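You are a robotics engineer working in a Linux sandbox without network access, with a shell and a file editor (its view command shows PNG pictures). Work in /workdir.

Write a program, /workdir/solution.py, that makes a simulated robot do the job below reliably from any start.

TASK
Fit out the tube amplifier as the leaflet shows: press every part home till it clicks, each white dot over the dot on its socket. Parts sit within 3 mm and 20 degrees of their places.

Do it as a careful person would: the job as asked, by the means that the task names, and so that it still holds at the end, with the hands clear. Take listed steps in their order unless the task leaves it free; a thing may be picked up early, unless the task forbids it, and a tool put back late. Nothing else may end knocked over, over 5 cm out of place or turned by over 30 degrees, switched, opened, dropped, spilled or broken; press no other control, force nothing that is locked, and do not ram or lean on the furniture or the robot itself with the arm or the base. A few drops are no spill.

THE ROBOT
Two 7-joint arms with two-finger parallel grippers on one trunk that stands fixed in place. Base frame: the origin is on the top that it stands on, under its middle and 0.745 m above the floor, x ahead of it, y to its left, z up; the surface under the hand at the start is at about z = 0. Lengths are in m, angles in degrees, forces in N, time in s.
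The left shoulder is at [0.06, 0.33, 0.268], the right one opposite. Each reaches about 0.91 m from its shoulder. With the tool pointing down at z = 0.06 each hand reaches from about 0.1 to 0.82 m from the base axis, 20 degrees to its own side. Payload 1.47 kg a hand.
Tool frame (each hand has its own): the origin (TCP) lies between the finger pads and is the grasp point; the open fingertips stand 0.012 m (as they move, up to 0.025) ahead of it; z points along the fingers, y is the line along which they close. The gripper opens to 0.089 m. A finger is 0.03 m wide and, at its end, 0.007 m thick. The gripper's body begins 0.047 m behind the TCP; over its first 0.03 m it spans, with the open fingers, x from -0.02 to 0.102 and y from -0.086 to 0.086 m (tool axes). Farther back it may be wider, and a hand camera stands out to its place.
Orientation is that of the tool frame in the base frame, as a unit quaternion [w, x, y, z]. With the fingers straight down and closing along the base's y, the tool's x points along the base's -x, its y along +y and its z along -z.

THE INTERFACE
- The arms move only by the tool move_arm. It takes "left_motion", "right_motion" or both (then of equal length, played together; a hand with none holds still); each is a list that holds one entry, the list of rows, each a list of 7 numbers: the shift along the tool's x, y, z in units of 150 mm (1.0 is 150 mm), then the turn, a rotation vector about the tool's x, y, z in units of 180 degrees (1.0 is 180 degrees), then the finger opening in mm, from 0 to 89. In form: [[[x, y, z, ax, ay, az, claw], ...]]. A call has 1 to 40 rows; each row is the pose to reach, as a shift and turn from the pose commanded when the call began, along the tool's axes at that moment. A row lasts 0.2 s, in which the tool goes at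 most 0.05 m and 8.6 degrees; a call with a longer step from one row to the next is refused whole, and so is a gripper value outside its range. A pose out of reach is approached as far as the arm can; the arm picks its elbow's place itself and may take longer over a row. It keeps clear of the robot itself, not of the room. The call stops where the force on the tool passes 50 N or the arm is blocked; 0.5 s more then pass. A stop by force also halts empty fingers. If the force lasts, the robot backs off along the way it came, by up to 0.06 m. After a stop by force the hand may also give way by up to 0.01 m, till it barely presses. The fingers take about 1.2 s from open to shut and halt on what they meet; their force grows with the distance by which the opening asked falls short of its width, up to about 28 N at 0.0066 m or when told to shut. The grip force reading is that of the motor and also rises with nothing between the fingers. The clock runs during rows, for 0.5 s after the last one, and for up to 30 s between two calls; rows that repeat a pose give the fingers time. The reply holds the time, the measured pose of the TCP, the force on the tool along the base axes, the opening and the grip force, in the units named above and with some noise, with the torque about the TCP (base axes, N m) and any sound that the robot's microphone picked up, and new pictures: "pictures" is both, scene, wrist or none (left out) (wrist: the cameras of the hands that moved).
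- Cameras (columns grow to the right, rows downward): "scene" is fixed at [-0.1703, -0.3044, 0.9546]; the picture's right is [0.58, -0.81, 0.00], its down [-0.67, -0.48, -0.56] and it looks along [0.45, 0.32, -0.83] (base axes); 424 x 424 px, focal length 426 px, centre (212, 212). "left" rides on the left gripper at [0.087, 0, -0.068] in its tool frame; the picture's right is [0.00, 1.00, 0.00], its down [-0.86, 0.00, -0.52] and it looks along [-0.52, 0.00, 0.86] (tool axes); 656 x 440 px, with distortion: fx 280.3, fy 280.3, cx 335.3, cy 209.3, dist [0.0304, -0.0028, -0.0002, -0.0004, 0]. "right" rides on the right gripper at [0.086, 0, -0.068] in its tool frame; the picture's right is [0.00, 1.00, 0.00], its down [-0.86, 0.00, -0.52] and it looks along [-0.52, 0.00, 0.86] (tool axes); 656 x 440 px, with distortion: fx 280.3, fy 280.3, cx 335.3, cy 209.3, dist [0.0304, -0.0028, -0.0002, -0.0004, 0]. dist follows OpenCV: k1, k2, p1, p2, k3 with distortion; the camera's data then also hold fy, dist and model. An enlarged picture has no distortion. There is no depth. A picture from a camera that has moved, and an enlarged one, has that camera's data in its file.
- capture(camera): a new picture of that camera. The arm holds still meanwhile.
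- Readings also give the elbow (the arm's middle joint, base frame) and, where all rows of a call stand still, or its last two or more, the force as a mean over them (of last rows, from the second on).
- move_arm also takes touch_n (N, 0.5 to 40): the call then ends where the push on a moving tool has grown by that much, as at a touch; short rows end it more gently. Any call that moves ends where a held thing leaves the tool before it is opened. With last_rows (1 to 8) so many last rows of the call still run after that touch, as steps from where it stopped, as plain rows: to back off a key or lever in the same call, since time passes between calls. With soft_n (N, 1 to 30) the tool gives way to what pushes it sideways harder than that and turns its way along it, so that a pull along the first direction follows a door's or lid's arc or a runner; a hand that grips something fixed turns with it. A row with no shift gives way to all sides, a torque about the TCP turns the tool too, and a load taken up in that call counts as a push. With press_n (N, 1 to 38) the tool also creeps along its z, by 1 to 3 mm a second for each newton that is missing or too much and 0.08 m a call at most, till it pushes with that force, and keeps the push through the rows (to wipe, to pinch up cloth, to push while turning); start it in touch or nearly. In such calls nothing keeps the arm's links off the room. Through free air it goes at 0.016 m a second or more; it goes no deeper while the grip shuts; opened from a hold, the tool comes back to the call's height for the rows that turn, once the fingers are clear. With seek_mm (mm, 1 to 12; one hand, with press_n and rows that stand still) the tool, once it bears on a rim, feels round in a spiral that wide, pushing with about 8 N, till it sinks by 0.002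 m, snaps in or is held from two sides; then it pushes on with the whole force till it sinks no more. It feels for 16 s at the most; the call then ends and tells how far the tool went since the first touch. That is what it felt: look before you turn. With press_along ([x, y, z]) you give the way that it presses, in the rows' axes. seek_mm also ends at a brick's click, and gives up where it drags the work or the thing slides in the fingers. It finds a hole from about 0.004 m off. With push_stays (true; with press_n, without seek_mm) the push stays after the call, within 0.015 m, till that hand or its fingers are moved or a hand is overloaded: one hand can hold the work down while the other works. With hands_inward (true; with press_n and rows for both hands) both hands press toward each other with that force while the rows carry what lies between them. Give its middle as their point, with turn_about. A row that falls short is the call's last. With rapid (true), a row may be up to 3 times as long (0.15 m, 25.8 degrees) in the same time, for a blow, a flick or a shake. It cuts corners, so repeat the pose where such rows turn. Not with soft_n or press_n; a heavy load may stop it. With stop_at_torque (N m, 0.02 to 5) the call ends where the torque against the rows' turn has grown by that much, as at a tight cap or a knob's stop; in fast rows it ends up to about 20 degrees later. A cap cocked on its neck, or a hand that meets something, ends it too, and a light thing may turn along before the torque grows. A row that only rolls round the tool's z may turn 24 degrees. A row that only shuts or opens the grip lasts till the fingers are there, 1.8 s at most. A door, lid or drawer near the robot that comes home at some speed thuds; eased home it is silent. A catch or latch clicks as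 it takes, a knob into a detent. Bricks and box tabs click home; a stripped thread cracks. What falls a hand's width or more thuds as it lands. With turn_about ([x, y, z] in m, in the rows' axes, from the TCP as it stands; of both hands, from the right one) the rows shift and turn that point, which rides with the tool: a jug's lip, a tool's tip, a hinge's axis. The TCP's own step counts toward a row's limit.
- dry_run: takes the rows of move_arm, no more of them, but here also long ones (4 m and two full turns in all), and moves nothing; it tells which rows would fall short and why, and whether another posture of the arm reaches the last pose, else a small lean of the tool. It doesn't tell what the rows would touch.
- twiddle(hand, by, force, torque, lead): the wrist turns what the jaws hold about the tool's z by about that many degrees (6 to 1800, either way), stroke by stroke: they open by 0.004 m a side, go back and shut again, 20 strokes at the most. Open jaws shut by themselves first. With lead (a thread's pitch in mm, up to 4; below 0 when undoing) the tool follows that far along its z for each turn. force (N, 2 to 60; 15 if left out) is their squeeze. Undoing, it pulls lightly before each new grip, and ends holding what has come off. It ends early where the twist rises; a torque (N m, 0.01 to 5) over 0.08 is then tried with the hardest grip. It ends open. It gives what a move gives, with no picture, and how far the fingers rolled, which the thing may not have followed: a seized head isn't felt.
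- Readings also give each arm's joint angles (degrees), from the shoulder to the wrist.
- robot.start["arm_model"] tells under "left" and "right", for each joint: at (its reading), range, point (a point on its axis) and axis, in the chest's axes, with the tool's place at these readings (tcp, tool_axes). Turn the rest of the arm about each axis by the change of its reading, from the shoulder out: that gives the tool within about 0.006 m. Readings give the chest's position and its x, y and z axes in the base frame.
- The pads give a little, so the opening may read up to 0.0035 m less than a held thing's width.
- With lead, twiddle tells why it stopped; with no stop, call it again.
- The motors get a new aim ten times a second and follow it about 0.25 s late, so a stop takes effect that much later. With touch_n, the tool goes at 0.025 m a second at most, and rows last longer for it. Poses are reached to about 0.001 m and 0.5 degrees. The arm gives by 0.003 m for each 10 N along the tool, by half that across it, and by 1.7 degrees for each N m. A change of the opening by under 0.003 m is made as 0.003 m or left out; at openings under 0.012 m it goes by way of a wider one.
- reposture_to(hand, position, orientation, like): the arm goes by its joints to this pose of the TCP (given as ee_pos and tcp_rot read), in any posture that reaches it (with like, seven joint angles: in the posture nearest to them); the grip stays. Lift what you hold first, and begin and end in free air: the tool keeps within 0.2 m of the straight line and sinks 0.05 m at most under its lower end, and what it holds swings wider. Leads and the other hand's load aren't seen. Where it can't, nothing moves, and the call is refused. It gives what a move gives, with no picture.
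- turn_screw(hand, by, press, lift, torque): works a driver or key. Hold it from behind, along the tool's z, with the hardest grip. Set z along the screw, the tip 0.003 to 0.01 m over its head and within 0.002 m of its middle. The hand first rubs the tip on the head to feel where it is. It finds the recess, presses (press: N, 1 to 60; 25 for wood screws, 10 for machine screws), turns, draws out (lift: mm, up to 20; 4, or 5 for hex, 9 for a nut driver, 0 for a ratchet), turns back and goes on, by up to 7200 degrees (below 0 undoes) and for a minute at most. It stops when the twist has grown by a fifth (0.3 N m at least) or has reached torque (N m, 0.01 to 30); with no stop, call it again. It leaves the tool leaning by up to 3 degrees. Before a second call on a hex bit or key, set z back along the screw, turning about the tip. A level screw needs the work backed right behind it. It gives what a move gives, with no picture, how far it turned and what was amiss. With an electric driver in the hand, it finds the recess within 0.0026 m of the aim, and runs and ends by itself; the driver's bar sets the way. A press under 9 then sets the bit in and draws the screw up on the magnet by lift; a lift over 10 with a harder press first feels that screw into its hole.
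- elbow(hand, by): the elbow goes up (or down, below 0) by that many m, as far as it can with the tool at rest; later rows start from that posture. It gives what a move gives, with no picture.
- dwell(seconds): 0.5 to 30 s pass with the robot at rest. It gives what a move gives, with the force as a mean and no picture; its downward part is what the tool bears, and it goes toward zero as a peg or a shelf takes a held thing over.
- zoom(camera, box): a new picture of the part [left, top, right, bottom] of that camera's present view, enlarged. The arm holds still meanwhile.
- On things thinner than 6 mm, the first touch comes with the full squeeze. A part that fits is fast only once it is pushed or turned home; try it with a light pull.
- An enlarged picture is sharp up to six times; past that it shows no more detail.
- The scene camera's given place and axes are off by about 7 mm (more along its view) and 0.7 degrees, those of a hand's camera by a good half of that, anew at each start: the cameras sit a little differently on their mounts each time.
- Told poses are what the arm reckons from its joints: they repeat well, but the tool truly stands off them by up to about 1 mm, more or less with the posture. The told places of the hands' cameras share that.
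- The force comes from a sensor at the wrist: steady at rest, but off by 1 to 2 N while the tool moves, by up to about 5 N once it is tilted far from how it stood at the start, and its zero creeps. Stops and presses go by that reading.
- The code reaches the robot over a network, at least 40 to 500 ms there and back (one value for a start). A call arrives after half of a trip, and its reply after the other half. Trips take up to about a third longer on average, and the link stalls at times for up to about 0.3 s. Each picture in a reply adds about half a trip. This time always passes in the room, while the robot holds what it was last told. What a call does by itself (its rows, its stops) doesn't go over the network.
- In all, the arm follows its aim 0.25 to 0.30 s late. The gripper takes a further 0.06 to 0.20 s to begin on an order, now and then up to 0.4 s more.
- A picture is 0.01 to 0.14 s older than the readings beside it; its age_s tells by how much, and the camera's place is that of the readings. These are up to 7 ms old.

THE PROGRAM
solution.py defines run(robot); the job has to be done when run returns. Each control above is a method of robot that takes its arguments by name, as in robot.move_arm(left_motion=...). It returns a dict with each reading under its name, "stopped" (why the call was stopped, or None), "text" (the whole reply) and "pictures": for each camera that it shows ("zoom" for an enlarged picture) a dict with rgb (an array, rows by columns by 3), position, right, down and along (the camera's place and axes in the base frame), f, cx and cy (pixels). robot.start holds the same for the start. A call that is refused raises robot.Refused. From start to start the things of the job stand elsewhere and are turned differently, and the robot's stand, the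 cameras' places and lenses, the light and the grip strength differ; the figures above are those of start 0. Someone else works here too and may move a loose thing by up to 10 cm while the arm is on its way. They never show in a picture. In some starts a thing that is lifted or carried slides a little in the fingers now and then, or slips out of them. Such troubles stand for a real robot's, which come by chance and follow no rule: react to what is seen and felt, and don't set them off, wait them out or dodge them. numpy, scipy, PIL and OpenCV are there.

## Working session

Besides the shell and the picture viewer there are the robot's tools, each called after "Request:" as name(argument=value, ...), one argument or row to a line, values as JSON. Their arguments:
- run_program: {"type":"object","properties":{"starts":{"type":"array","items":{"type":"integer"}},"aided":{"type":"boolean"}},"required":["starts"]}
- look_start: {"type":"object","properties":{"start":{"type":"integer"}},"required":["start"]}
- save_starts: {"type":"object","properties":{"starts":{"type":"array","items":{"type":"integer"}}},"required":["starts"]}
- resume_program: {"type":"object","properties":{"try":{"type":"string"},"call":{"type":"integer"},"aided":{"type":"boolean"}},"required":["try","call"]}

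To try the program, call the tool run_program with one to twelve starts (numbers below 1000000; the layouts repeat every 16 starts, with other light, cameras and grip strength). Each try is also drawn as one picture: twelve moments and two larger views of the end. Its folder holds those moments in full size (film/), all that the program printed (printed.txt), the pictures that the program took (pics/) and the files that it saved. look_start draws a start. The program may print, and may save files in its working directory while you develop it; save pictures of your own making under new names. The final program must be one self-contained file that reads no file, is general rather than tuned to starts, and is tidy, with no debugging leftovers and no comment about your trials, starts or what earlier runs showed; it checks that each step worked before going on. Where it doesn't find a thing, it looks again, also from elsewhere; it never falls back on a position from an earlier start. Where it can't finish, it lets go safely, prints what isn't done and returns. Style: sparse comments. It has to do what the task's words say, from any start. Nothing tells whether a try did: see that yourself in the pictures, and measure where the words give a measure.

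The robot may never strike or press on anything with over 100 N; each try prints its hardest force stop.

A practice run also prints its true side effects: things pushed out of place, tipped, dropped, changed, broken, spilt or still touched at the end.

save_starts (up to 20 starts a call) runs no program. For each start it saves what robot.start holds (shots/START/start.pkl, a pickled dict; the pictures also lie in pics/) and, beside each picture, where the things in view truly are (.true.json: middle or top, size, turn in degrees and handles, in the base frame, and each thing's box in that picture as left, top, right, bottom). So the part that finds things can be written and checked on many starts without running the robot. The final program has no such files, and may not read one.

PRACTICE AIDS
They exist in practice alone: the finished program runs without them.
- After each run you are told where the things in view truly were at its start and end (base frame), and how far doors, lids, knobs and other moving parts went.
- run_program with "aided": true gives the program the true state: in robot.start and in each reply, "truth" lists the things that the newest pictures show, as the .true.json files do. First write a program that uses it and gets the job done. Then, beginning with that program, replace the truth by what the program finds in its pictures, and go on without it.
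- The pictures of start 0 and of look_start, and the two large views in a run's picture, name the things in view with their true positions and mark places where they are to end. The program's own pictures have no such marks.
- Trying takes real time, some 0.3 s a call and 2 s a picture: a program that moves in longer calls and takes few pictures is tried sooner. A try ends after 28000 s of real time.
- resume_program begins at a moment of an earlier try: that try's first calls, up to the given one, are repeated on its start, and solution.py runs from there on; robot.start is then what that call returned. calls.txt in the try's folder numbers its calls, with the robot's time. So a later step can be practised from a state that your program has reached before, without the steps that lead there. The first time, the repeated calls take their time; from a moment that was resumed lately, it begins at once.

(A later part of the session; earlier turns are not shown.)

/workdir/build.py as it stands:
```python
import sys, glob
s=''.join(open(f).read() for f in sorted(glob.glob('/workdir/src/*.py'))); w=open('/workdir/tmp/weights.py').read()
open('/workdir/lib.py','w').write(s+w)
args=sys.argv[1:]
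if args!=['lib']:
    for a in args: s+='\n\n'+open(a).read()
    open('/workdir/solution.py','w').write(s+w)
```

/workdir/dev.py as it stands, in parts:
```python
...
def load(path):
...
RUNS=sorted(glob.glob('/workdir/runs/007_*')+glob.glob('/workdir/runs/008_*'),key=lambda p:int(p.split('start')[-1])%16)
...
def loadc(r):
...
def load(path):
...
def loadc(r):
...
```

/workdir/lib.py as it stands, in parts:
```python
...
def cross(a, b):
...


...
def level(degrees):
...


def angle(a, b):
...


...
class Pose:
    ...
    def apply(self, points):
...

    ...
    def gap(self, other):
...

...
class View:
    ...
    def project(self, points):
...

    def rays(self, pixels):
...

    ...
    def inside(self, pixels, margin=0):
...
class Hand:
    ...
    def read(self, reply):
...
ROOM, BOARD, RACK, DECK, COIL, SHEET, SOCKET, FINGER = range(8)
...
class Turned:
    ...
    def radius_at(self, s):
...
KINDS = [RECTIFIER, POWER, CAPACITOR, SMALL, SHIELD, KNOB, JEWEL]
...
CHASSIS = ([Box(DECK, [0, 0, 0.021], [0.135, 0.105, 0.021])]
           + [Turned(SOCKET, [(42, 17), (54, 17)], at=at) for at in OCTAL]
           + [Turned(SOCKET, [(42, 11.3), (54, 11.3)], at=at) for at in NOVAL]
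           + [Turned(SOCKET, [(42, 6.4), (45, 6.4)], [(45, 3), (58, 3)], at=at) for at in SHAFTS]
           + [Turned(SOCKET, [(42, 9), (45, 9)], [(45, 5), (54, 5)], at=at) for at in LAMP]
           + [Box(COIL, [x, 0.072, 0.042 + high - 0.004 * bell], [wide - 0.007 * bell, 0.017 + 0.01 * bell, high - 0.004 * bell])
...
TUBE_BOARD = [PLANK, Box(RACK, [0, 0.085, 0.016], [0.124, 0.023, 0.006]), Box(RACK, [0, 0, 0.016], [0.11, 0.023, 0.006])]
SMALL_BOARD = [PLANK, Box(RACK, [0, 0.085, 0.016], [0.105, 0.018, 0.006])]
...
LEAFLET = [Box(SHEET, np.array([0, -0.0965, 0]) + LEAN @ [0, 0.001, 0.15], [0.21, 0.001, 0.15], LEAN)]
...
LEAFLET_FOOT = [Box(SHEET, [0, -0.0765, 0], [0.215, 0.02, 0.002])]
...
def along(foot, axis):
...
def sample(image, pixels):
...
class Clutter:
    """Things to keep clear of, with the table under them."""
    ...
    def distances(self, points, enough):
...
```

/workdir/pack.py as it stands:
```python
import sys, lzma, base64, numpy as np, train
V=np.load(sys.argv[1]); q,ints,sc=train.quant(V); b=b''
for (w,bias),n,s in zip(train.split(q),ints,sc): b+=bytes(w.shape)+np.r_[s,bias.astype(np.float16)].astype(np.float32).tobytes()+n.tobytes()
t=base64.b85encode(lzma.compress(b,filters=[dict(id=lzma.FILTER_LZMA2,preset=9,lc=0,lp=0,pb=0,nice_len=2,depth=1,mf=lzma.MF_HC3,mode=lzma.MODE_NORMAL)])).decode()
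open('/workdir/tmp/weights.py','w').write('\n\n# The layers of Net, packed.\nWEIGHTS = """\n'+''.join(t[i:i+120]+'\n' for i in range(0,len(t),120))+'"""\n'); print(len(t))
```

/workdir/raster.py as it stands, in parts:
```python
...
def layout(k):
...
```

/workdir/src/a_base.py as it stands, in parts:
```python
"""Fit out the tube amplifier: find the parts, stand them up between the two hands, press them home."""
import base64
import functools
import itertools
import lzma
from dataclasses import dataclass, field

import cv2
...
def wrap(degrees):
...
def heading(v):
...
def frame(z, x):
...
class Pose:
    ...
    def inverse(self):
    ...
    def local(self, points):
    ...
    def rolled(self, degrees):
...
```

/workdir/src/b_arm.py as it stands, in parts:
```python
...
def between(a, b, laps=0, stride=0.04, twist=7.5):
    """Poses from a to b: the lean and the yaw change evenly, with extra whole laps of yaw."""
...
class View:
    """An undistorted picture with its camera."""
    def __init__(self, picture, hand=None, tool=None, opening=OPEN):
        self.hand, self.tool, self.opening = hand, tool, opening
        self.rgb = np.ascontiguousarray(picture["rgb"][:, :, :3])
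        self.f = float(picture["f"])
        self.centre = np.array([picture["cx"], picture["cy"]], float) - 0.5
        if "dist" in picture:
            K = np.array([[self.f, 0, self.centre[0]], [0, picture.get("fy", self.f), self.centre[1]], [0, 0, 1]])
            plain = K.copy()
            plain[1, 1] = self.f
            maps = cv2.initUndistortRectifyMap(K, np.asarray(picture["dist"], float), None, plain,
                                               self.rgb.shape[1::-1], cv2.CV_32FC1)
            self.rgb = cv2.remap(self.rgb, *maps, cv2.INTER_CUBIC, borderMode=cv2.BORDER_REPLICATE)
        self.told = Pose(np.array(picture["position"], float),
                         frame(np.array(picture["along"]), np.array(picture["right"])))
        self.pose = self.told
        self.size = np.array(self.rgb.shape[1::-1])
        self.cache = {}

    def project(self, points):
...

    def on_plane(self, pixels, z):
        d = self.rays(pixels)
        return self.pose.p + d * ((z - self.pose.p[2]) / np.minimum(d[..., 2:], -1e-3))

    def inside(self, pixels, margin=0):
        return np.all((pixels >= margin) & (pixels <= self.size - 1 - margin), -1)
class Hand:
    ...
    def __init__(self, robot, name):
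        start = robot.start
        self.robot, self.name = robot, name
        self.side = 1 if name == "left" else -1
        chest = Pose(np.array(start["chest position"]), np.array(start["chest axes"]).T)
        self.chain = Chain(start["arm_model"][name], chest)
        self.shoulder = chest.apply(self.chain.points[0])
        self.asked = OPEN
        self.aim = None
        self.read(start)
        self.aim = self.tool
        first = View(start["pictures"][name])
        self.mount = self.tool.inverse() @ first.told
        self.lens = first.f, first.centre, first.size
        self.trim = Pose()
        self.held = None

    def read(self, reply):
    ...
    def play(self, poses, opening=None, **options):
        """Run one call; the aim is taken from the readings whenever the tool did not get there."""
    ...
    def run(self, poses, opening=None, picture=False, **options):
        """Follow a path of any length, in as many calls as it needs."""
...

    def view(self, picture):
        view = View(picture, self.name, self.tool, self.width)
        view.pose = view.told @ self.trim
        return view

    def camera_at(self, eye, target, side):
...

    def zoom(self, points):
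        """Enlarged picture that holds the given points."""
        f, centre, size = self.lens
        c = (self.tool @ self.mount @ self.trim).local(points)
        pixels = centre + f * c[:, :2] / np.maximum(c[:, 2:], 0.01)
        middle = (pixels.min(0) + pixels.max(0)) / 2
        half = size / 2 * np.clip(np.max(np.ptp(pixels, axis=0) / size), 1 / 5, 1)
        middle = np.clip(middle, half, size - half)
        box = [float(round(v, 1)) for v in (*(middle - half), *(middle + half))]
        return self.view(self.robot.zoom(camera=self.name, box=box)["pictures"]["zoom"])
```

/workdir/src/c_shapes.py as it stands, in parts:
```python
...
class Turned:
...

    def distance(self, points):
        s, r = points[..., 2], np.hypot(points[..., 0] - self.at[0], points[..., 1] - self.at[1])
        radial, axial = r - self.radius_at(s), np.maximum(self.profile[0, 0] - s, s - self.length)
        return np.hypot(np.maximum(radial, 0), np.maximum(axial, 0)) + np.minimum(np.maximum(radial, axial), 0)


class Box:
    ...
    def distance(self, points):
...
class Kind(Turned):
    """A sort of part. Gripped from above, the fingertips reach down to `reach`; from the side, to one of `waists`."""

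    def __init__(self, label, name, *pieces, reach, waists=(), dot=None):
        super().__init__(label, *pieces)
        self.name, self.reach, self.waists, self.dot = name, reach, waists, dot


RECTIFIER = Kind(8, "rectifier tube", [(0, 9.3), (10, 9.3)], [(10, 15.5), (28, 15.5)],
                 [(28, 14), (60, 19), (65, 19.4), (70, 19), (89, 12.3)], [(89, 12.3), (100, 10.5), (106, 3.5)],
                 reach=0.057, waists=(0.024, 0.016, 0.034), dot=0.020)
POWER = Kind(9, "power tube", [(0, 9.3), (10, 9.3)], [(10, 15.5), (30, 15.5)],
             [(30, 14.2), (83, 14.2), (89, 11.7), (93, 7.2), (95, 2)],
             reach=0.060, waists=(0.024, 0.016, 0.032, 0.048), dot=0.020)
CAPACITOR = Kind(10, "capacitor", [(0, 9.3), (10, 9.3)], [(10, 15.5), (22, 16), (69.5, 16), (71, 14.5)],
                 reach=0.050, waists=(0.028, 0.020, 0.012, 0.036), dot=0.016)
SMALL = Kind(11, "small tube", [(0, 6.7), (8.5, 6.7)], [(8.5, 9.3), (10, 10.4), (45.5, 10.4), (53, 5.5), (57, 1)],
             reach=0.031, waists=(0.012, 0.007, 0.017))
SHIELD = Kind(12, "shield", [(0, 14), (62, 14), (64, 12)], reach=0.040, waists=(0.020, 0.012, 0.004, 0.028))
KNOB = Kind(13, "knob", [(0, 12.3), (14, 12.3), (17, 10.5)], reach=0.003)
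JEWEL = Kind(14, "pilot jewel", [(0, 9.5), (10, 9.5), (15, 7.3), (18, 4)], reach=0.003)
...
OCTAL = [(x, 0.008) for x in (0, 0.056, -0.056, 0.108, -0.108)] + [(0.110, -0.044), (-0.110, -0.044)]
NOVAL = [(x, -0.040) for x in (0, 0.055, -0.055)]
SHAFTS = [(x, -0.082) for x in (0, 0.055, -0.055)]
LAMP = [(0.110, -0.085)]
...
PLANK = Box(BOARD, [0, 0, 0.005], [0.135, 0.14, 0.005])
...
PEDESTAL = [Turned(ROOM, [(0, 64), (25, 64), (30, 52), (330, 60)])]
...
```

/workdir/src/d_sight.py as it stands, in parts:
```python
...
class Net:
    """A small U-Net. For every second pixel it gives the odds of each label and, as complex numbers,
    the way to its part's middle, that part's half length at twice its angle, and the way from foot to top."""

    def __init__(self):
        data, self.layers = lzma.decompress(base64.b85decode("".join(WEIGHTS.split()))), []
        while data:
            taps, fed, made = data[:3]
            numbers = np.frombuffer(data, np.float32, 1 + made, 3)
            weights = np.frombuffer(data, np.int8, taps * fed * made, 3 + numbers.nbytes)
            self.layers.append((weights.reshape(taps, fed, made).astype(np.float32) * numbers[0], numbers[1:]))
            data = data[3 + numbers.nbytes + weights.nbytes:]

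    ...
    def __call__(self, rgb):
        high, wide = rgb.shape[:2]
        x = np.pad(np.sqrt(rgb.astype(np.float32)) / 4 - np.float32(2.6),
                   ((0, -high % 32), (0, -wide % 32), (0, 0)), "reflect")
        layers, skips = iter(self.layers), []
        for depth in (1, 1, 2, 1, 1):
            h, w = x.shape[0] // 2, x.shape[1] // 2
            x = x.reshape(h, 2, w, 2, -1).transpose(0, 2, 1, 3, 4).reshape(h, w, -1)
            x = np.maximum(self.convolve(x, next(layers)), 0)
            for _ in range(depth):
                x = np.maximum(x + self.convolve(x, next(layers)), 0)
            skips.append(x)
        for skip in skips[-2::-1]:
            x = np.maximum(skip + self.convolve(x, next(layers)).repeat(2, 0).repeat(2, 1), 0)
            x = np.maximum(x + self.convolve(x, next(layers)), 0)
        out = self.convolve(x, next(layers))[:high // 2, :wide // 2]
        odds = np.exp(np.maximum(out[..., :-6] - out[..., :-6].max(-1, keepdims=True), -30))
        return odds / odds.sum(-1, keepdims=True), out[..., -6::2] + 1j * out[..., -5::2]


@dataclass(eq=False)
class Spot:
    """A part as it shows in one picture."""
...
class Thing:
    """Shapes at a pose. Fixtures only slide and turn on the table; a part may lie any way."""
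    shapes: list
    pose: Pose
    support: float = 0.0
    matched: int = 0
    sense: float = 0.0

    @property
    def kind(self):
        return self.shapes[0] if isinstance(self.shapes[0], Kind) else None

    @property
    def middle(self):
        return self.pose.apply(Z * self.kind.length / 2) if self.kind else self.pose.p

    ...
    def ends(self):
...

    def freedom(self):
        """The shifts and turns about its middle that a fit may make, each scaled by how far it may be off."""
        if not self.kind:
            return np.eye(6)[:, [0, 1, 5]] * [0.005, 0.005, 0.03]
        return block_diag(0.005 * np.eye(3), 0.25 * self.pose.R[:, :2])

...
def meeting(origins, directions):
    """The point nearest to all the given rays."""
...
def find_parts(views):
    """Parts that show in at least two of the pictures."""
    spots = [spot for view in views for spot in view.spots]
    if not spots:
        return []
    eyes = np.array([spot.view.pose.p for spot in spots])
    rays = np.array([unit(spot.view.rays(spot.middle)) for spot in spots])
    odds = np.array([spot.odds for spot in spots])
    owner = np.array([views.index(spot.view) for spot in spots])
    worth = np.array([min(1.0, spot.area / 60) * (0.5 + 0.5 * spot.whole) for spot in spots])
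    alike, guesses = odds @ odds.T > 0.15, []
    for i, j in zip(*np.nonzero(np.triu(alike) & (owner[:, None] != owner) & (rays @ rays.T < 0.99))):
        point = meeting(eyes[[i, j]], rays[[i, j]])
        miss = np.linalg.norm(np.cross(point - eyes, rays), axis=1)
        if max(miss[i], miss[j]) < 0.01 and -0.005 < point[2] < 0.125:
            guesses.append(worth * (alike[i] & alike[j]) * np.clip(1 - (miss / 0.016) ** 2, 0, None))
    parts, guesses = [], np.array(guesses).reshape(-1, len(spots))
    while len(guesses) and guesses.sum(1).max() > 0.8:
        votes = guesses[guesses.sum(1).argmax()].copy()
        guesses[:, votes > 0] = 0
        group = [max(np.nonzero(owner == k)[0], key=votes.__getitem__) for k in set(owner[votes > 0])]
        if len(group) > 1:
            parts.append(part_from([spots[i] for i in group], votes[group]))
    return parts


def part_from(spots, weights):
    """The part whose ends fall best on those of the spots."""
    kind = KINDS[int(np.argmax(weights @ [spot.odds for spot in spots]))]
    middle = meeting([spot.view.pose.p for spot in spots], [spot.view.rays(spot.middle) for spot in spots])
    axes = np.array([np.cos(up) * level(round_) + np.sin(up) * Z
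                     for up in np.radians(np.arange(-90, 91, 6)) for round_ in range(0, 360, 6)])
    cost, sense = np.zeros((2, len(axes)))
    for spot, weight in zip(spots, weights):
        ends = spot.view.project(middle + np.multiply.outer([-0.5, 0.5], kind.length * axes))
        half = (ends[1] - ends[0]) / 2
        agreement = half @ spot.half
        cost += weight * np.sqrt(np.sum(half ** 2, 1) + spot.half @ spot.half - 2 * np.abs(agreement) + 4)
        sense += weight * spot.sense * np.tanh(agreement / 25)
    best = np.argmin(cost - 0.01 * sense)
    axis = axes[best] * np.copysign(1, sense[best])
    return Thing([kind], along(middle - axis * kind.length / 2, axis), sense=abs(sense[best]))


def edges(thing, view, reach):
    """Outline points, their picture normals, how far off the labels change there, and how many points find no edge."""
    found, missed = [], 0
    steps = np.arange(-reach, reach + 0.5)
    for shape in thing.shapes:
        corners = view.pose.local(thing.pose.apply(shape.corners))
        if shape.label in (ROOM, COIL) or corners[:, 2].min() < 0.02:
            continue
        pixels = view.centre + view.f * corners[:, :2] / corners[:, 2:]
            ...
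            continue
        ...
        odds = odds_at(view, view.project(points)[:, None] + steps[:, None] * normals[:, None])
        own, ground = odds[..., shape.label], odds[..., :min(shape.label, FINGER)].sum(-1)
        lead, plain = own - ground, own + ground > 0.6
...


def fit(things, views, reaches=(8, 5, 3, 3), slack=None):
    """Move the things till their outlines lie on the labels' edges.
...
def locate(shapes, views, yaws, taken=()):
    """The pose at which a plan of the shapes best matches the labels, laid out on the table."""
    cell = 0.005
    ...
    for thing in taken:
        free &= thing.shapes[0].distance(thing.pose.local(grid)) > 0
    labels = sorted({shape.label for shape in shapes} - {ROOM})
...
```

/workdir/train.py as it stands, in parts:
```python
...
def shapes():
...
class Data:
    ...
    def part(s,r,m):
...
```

```bash
cd /workdir && export OMP_NUM_THREADS=1; python3 - <<'E'
s=open('src/d_sight.py').read()
a=s.index('    """A small U-Net.'); b=s.index("    def __init__(self):\n        data")
s=s[:a]+'''    """A small U-Net. For every second pixel it gives the odds of each label, the way to the middle of the part
    that shows there, and how far up that part it is (-1 at the foot, 1 at the top)."""

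'''+s[b:]
a=s.index("        odds = np.exp(np.maximum(out"); b=s.index("@dataclass(eq=False)\nclass Thing")
s=s[:a]+'''        odds = np.exp(np.maximum(out[..., :-3] - out[..., :-3].max(-1, keepdims=True), -30))
        return odds / odds.sum(-1, keepdims=True), 16 * out[..., -3:-1], np.clip(out[..., -1], -1, 1)


@dataclass(eq=False)
class Spot:
    """A part as it shows in one picture."""
    view: View
    odds: np.ndarray
    middle: np.ndarray
    worth: float


@functools.lru_cache(None)
def network():
    return Net()


def study(view):
    """Label the picture and gather the pixels that point to the same middle into spots."""
    odds, ways, heights = network()(view.rgb)
    view.odds, view.spots = np.round(255 * np.dstack([odds, heights / 2 + 0.5])).astype(np.uint8), []
    rows, columns = np.nonzero(odds[..., FINGER + 1:].sum(-1) > 0.6)
    pixels = 2 * np.c_[columns, rows] + 0.5
    middles = np.clip(pixels + ways[rows, columns], 0, view.size - 1)
    cells, votes = tuple((middles[:, ::-1] // 2).astype(int).T), np.zeros(odds.shape[:2], np.float32)
    np.add.at(votes, cells, 1)
    groups = cv2.connectedComponents(np.uint8(cv2.GaussianBlur(votes, (0, 0), 1.5) > 0.9))[1][cells]
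    for group in np.unique(groups[groups > 0]):
        mine = groups == group
        worth = min(1.0, mine.sum() / 50) * (1 if view.inside(pixels[mine], 3).all() else 0.4)
        view.spots.append(Spot(view, odds[rows[mine], columns[mine], FINGER + 1:].mean(0), middles[mine].mean(0), worth))
    return view


def odds_at(view, pixels):
    return sample(view.odds, (pixels - 0.5) / 2) / np.float32(255)


'''+s[b:]
s=s.replace("    worth = np.array([min(1.0, spot.area / 60) * (0.5 + 0.5 * spot.whole) for spot in spots])\n","    worth = np.array([spot.worth for spot in spots])\n")
a=s.index("def part_from("); b=s.index("def edges(")
s=s[:a]+'''def likeness(kind, middles, axes, views):
    """How well a part at each of these places would explain the pictures; 1 for a perfect side view."""
    heights = np.linspace(0.05, 0.95, 10) * kind.length
    radii, total = kind.radius_at(heights), 0.0
    for view in views:
        toward = view.pose.p - middles
        facing = np.sum(toward * axes, 1, keepdims=True) / np.linalg.norm(toward, axis=-1, keepdims=True)
        aside = np.cross(axes, toward + 1e-6)
        aside /= np.linalg.norm(aside, axis=1, keepdims=True)
        front = np.cross(aside, axes)
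        flank = [(s, r * (np.sqrt(1 - k * k) * front + k * aside)) for s, r in zip(heights, radii) for k in (-0.7, 0, 0.7)]
        end = np.where(facing > 0, kind.length, 0), np.where(facing > 0, radii[-1], radii[0])
        face = [(end[0], 0.6 * end[1] * way) for way in (front, -front, aside, -aside)]
        up = np.array([s / kind.length + 0 * facing for s, _ in flank + face])
        pixels = view.project(middles + (up - 0.5) * kind.length * axes + np.array([out for _, out in flank + face]))
        area = np.array([np.sqrt(np.abs(1 - facing[:, 0] ** 2)) / 30] * 30
                        + [np.abs(facing[:, 0]) * kind.radius * 0.4 / kind.length] * 4)
        odds = odds_at(view, pixels)
        match = odds[..., FINGER + 1:-1].sum(-1) * 0.3 + odds[..., kind.label] * 0.7
        score = match * (1 - np.abs(odds[..., -1] - up[..., 0])) - odds[..., :DECK].sum(-1)
        total = total + np.sum(score * area * view.inside(pixels), 0)
    return total / len(views)


def part_from(spots, weights):
    """The kind and lie of part that best explains the spots."""
    views = [spots[i].view for i in np.argsort(-weights)[:5]]
    middle = meeting([spot.view.pose.p for spot in spots], [spot.view.rays(spot.middle) for spot in spots])
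    kind = KINDS[int(np.argmax(weights @ [spot.odds for spot in spots]))]
    rise = np.linspace(-1, 1, 500)
    axes = np.array([np.sqrt(1 - z * z) * level(137.508 * i) + z * Z for i, z in enumerate(rise)])
    axis = axes[likeness(kind, middle + 0 * axes, axes, views).argmax()]
    middles = middle + np.outer(np.linspace(-0.3, 0.3, 13) * kind.length, axis)
    middle = middles[likeness(kind, middles, axis + 0 * middles, views).argmax()]
    return Thing([kind], along(middle - axis * kind.length / 2, axis))


def sense(part, views):
    """How much better the part explains the pictures than it would the other way round."""
    this, other = likeness(part.kind, np.array([part.middle] * 2), np.outer([1, -1], part.pose.axis), views)
    return (this - other) * len(views)


'''+s[b:]
s=s.replace("    sense: float = 0.0\n","").replace("odds[..., :min(shape.label, FINGER)]","odds[..., :min(shape.label, FINGER)]")
open('src/d_sight.py','w').write(s)
E
cat > tmp/evs.py <<'E'
import sys; sys.path.insert(0,'/workdir')
from raster import *; import time
def compare(found,parts,tag,views):
    found=list(found); errs=[]
    for kd,P in parts:
        m=P.apply([0,0,kd.length/2]); c=[(np.linalg.norm(f.middle-m),i) for i,f in enumerate(found)]
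        if not c or min(c)[0]>.02: print(tag,'MISSING',kd.name,m.round(2)); continue
        f=found.pop(min(c)[1]); e=min(c)[0]*1000; a=angle(f.pose.axis,P.axis); errs.append((e,min(a,180-a)))
        if f.kind is not kd or e>4 or a>(8 if kd.waists else 15): print(tag,kd.name,'as',f.kind.name,m.round(2),f'err {e:.1f} ang {a:.0f} sup {f.support:.2f} sense {sense(f,views):.2f}')
    for f in found: print(tag,'EXTRA',f.kind.name,f.middle.round(3),f'sup {f.support:.2f} n {f.matched}')
    return np.array(errs)
if __name__=='__main__':
  for n in map(int,sys.argv[1:]):
    d=load(RUNS[n]); C=loadc(RUNS[n])['C']; fx,parts=layout(n%16); V=d['survey']; t0=time.process_time()
    for v in V: study(v)
    t1=time.process_time()
    ch=Thing(CHASSIS,locate(CHASSIS,V,range(0,360,5))); b1=Thing(TUBE_BOARD,locate(TUBE_BOARD,V,range(0,360,5))); b2=Thing(SMALL_BOARD,locate(SMALL_BOARD,V,range(0,360,5),[b1])); lf=Thing(LEAFLET,locate(LEAFLET_FOOT,V,range(-130,-49,4)))
    F=[ch,b1,b2,lf]; t2=time.process_time()
    fit(F,V,(16,10,6,4),(.006,.012)); t3=time.process_time()
    found=find_parts(V); t4=time.process_time(); fit(found,V,(10,8,5)); fit(F+found,V,(5,3,3),(.006,.012)); t5=time.process_time()
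    e=compare(found,parts,n,V)
    print(n,'fix',*['%.1f/%.1f/%.2f'%(1000*t.pose.gap(P)[0],t.pose.gap(P)[1],t.support) for t,P in zip(F,[C]+[p for _,p in fx])],'parts',np.median(e,0).round(1),'t',np.diff([t0,t1,t2,t3,t4,t5]).round(1))
E
sleep 420; tail -3 tmp/train4.log;  python3 pack.py tmp/net4.npy; python3 build.py lib; python3 tmp/evs.py 16 17 18 19
```

```text
11000 [0.4739 0.1051 0.0724 0.0835] 1040
11500 [0.4698 0.1021 0.0684 0.0844] 1086
12000 [0.484  0.1039 0.0702 0.0839] 1132
85305
16 MISSING power tube [0.42 0.55 0.06]
16 small tube as small tube [ 0.35 -0.28  0.02] err 4.2 ang 2 sup 0.99 sense 0.45
16 small tube as small tube [ 0.37 -0.12  0.02] err 4.8 ang 3 sup 0.88 sense 0.28
16 small tube as small tube [ 0.28 -0.13  0.02] err 4.3 ang 1 sup 0.95 sense 0.42
16 MISSING shield [ 0.57 -0.27  0.01]
16 knob as knob [ 0.15 -0.18  0.01] err 1.8 ang 23 sup 0.74 sense 1.94
16 pilot jewel as pilot jewel [0.2  0.48 0.02] err 3.2 ang 50 sup 0.84 sense 2.47
16 EXTRA power tube [ 0.064 -0.006  0.118] sup 0.25 n 33
16 EXTRA power tube [ 0.015 -0.031  0.058] sup 0.40 n 27
16 fix 2.3/0.3/0.84 1.9/0.4/0.91 2.5/0.3/0.96 2.9/1.1/0.62 parts [3.1 3.3] t [0.8 1.8 0.2 0.3 0.6]
17 shield as shield [ 0.57 -0.2   0.01] err 5.6 ang 1 sup 0.83 sense 0.06
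17 small tube as small tube [ 0.39 -0.12  0.02] err 1.8 ang 11 sup 0.88 sense 0.46
17 knob as knob [ 0.18 -0.28  0.01] err 3.4 ang 62 sup 0.69 sense 2.61
17 pilot jewel as pilot jewel [0.17 0.51 0.01] err 1.2 ang 38 sup 0.89 sense 3.20
17 EXTRA rectifier tube [0.285 0.361 0.007] sup 0.41 n 129
17 EXTRA knob [-0.026  0.323  0.019] sup 0.37 n 29
17 EXTRA power tube [0.434 0.471 0.131] sup 0.19 n 35
17 fix 2.3/0.0/0.85 1.4/0.3/0.94 3.2/0.1/0.95 4.6/0.2/0.76 parts [2.6 1.2] t [0.8 1.9 0.2 0.4 0.6]
18 capacitor as capacitor [0.55 0.19 0.02] err 4.1 ang 19 sup 0.70 sense 0.52
18 small tube as small tube [ 0.46 -0.3   0.02] err 4.2 ang 11 sup 0.88 sense 0.37
18 shield as shield [ 0.34 -0.36  0.02] err 2.4 ang 16 sup 0.96 sense 0.34
18 pilot jewel as pilot jewel [0.2  0.24 0.02] err 1.2 ang 19 sup 0.89 sense 3.68
18 fix 1.2/0.3/0.90 633.6/178.3/0.11 628.6/1.9/0.49 4.6/0.6/0.57 parts [2.4 2.3] t [0.8 1.8 0.2 0.3 0.5]
19 capacitor as capacitor [0.38 0.43 0.03] err 3.2 ang 11 sup 0.79 sense 1.81
19 capacitor as capacitor [0.29 0.29 0.03] err 1.7 ang 9 sup 0.72 sense 1.03
19 knob as knob [ 0.18 -0.19  0.01] err 1.4 ang 35 sup 0.81 sense 3.41
19 knob as knob [ 0.22 -0.07  0.01] err 1.8 ang 103 sup 0.84 sense 3.30
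19 pilot jewel as pilot jewel [0.14 0.42 0.01] err 1.4 ang 66 sup 0.60 sense 1.51
19 EXTRA power tube [ 0.007 -0.03   0.053] sup 0.28 n 31
19 fix 1.0/0.3/0.85 1.0/0.1/0.91 1.0/0.2/0.96 124.9/0.1/0.00 parts [1.4 2.4] t [0.8 1.8 0.2 0.4 0.6]
```

```bash
cd /workdir && export OMP_NUM_THREADS=1; python3 - <<'E'
s=open('src/a_base.py').read()
s=s.replace("import lzma\n","import lzma\nimport re\n").replace("import base64\n","import base64\nimport copy\n")
open('src/a_base.py','w').write(s)
s=open('src/b_arm.py').read()
a=s.index("    def zoom(self")
s=s[:a].rstrip('\n')+'\n'
s=s.replace('''        first = View(start["pictures"][name])
        self.mount = self.tool.inverse() @ first.told
        self.lens = first.f, first.centre, first.size
''','''        self.mount = self.tool.inverse() @ View(start["pictures"][name]).told
''').replace('''        self.aim = None
        self.read(start)''','''        self.read(start)''').replace("        self.cache = {}\n","").replace('''        self.held = None
''','''        self.held = self.grip = None
''')
s=s.replace('''    def on_plane(self, pixels, z):
        d = self.rays(pixels)
        return self.pose.p + d * ((z - self.pose.p[2]) / np.minimum(d[..., 2:], -1e-3))

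''','''    def within(self, frame_):
        """The same picture with its camera given in another frame."""
        view = copy.copy(self)
        view.pose = frame_.inverse() @ self.pose
        return view

''')
s=s.replace('''    def view(self, picture):
        view = View(picture, self.name, self.tool, self.width)
        view.pose = view.told @ self.trim
        return view
''','''    def feel(self, goal, force, stride=0.002):
        """Move straight to the goal or till the push grows by force; tells whether something was met."""
        return bool(self.run(between(self.aim, goal, stride=stride), touch_n=force)["stopped"])

    def jaws(self, opening):
        self.play([self.aim], opening)

    def spin(self, degrees):
        for _ in range(1 + int(abs(degrees) > 150) + int(abs(degrees) > 300)):
            share = degrees / (1 + int(abs(degrees) > 150) + int(abs(degrees) > 300))
            poses = [self.aim.rolled(a) for a in np.linspace(0, share, 2 + int(abs(share) / 21))[1:]]
            self.play(poses + poses[-1:])

    def passes(self, poses):
        """The robot's own word on a path, which takes its body into account."""
        poses = poses[::-1][::1 + len(poses) // 39][::-1]
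        return "fall short" not in self.robot.dry_run(**{self.name + "_motion": [self.rows(poses, self.asked)]})["text"]

    def heard(self, pattern):
        return bool(re.search(f"heard:.*({pattern})", self.reply["text"]))

    def view(self, picture):
        view = View(picture, self.name, self.tool, self.width)
        view.pose = view.told @ self.trim
        return study(view)
''')
s=s.replace('''        for _ in range(1 + int(abs(degrees) > 150) + int(abs(degrees) > 300)):
            share = degrees / (1 + int(abs(degrees) > 150) + int(abs(degrees) > 300))
            poses = [self.aim.rolled(a) for a in np.linspace(0, share, 2 + int(abs(share) / 21))[1:]]
''','''        calls = 1 + int(abs(degrees) / 160)
        for _ in range(calls):
            poses = [self.aim.rolled(a) for a in np.linspace(0, degrees / calls, 2 + int(abs(degrees) / calls / 21))[1:]]
''')
open('src/b_arm.py','w').write(s)
s=open('src/c_shapes.py').read()
s=s.replace('''    """A sort of part. Gripped from above, the fingertips reach down to `reach`; from the side, to one of `waists`."""

    def __init__(self, label, name, *pieces, reach, waists=(), dot=None):
        super().__init__(label, *pieces)
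        self.name, self.reach, self.waists, self.dot = name, reach, waists, dot
''','''    """A sort of part. Gripped from above, the fingertips come down to `reach`; from the side, to one of `waists`.
    On its way in, its foot can first meet something at the height `rim`, and it ends at `home`."""

    def __init__(self, label, name, *pieces, reach, rim=0.054, home=0.046, waists=(), dot=None):
        super().__init__(label, *pieces)
        self.name, self.reach, self.rim, self.home, self.waists, self.dot = name, reach, rim, home, waists, dot
''').replace("reach=0.040, waists","reach=0.040, rim=0.104, home=0.043,\n              waists").replace("(17, 10.5)], reach=0.003)","(17, 10.5)], reach=0.003, rim=0.058)")
open('src/c_shapes.py','w').write(s)
s=open('src/d_sight.py').read()
s+='''

def best_of(things, views):
    fit(things, views, (14, 8, 5))
    return max(things, key=lambda thing: thing.matched * thing.support ** 2)


def find_fixtures(views):
    """The chassis, the two boards and the leaflet."""
    found = [Thing(CHASSIS, locate(CHASSIS, views, range(0, 360, 5)))]
    for _ in range(2):
        plank = locate([PLANK], views, range(0, 90, 5), found)
        found.append(best_of([Thing(board, plank.rolled(90 * quarter))
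                              for board in (TUBE_BOARD, SMALL_BOARD) for quarter in range(4)], views))
    foot = locate(LEAFLET_FOOT, views, range(-130, -49, 4))
    found.append(best_of([Thing(LEAFLET, foot @ Pose(X * shift)) for shift in np.arange(-0.2, 0.21, 0.025)], views))
    return found


def find_dot(part, views):
    """The turn about the part's axis at which its white dot lies, and how clearly it shows.

    Glare keeps its place in the picture while the part rolls, so the dot has to show in every picture that faces it."""
    kind, bearings = part.kind, np.arange(0, 360, 3)
    outward = np.array([level(bearing) for bearing in bearings])
    heights = kind.dot + np.arange(-0.008, 0.0081, 0.001)
    surface = part.pose.apply(np.array([kind.radius_at(kind.dot) * outward + Z * s for s in heights]))
    marks = []
    for view in views:
        toward = view.pose.p - surface[8]
        facing = np.sum(outward @ part.pose.R.T * toward, 1) / np.linalg.norm(toward, axis=1)
        white = sample(view.rgb, view.project(surface)).min(-1).astype(np.float32)
        white = cv2.blur(np.hstack([white] * 3), (7, 3))[:, len(bearings):-len(bearings)]
        around = np.maximum(np.roll(white, 8, 1), np.roll(white, -8, 1))
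        marks.append(np.where(facing > 0.35, (white - around)[5:12].max(0), np.nan))
    score = np.nan_to_num(np.fmin.reduce(marks))
    weights = np.clip(score - 0.5 * score.max(), 0, None) * (np.abs(wrap(bearings - bearings[score.argmax()])) < 20)
    rival = score[np.abs(wrap(bearings - bearings[score.argmax()])) > 25].max()
    return heading(weights @ outward), score.max() - max(rival, 0)
'''
open('src/d_sight.py','w').write(s)
E
cat > src/f_bench.py <<'E'


# ---------------------------------------------------------------- the bench

@dataclass(eq=False)
class Seat:
    kind: Kind
    at: tuple
    done: bool = False


class Bench:
    """What is known of the table and the things on it."""

    def __init__(self, hands):
        self.pedestals = [Thing(PEDESTAL, Pose(hand.shoulder * [1, 1, 0])) for hand in hands]
        self.fixtures, self.loose = [], []
        order = ((RECTIFIER, OCTAL[:1]), (POWER, OCTAL[1:5]), (CAPACITOR, OCTAL[5:]), (SMALL, NOVAL), (SHIELD, NOVAL),
                 (KNOB, SHAFTS), (JEWEL, LAMP))
        self.seats = [Seat(kind, at) for kind, places in order for at in places]

    @property
    def chassis(self):
        return self.fixtures[0]

    def home(self, seat):
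        """The pose of a part that is pressed home; its x, the side of the dot, faces the front."""
        return self.chassis.pose @ Pose(np.array([*seat.at, seat.kind.home]), frame(Z, -Y))

    def fitted(self):
        return [Thing([seat.kind], self.home(seat)) for seat in self.seats if seat.done]

    def things(self):
        return self.pedestals + self.fixtures + self.fitted() + self.loose

    def lacking(self):
        return sum(max(0, sum(seat.kind is kind and not seat.done for seat in self.seats)
                       - sum(part.kind is kind for part in self.loose)) for kind in KINDS)

    def parts_in(self, views):
        """The loose parts that the pictures bear out."""
        fitted, parts = self.fitted(), []
        found = [part for part in find_parts(views)
                 if not any(other.distance(part.middle) < 0.004 for other in fitted)]
        fit(found, views, (10, 8, 5))
        for part in found:
            settle(part, views)
        for part in sorted(found, key=lambda part: -part.matched * part.support):
            if (part.support > 0.5 and part.matched > 25 and self.borne(part)
                    and all(other.distance(part.middle) > 0.003 for other in parts + fitted)):
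                parts.append(part)
        return parts

    def borne(self, part):
        """Whether the part rests on something, not in the air or under the table."""
        rim = part.pose.apply(np.vstack(part.kind.meshes))
        return -0.008 < Clutter(self.pedestals + self.fixtures + self.fitted()).distances(rim, 0.04).min() < 0.03

    def update(self, views, spot):
        """Take in close pictures of a spot: parts that came, went or moved."""
        fresh = self.parts_in(views)
        for old in list(self.loose):
            twin = next((part for part in fresh if old.distance(part.middle) < 0.003), None)
            near = np.linalg.norm((old.middle - spot)[:2])
            if twin and near > 0.15 and twin.kind is old.kind:
                fresh.remove(twin)
            elif twin or near < 0.01 or likeness(old.kind, old.middle[None], old.pose.axis[None], views)[0] < -0.3:
                self.loose.remove(old)
        self.loose += fresh

    def floor(self, points):
        """The height of the table or a board if all the points have the same one under them, with nothing on it."""
        clutter = Clutter(self.things(), table=-1)
        for height in (2 * PLANK.half[2], 0.0):
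            above, below = (clutter.distances(points * [1, 1, 0] + Z * (height + d), 0.005) for d in (0.003, -0.002))
            if above.min() > 0.002 and (height == 0 or below.max() < 0):
                return height
        return None

    def free_spots(self, radius):
        """Level places with that much room around them, among the things and so surely on the table."""
        corners = np.vstack([thing.pose.apply(thing.shapes[0].corners) for thing in self.fixtures])[:, :2]
        planes = ConvexHull(corners[corners[:, 0] < 0.6]).equations
        disc = np.array([r * level(a) for r in np.arange(radius, 0, -0.012) for a in range(0, 360, 15)])
        for x, y in itertools.product(np.arange(0.18, 0.56, 0.02), np.arange(-0.6, 0.7, 0.02)):
            if np.all(planes @ [x, y, 1] < -radius):
                height = self.floor(disc + [x, y, 0])
                if height is not None:
                    yield np.array([x, y, height])
E
cat >> src/d_sight.py <<'E'


def settle(part, views):
    """Turn the part end for end if that suits the pictures better, and fit it finely."""
    if sense(part, views) < 0:
        part.pose = along(part.ends[1], -part.pose.axis)
    fit([part], views, (5, 3, 3))
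E
python3 - <<'E'
s=open('/workdir/src/d_sight.py').read()
s=s.replace('''    def freedom(self):''','''    def distance(self, points):
        return np.min([shape.distance(self.pose.local(points)) for shape in self.shapes], 0)

    def freedom(self):''').replace("thing.shapes[0].distance(thing.pose.local(grid)) > 0","thing.shapes[0].distance(thing.pose.local(grid + Z * 0.005)) > 0")
open('/workdir/src/d_sight.py','w').write(s)
E
tail -2 tmp/train4.log
```

```text
12500 [0.4678 0.1034 0.0689 0.0859] 1185
13000 [0.4812 0.1044 0.0707 0.0847] 1231
```

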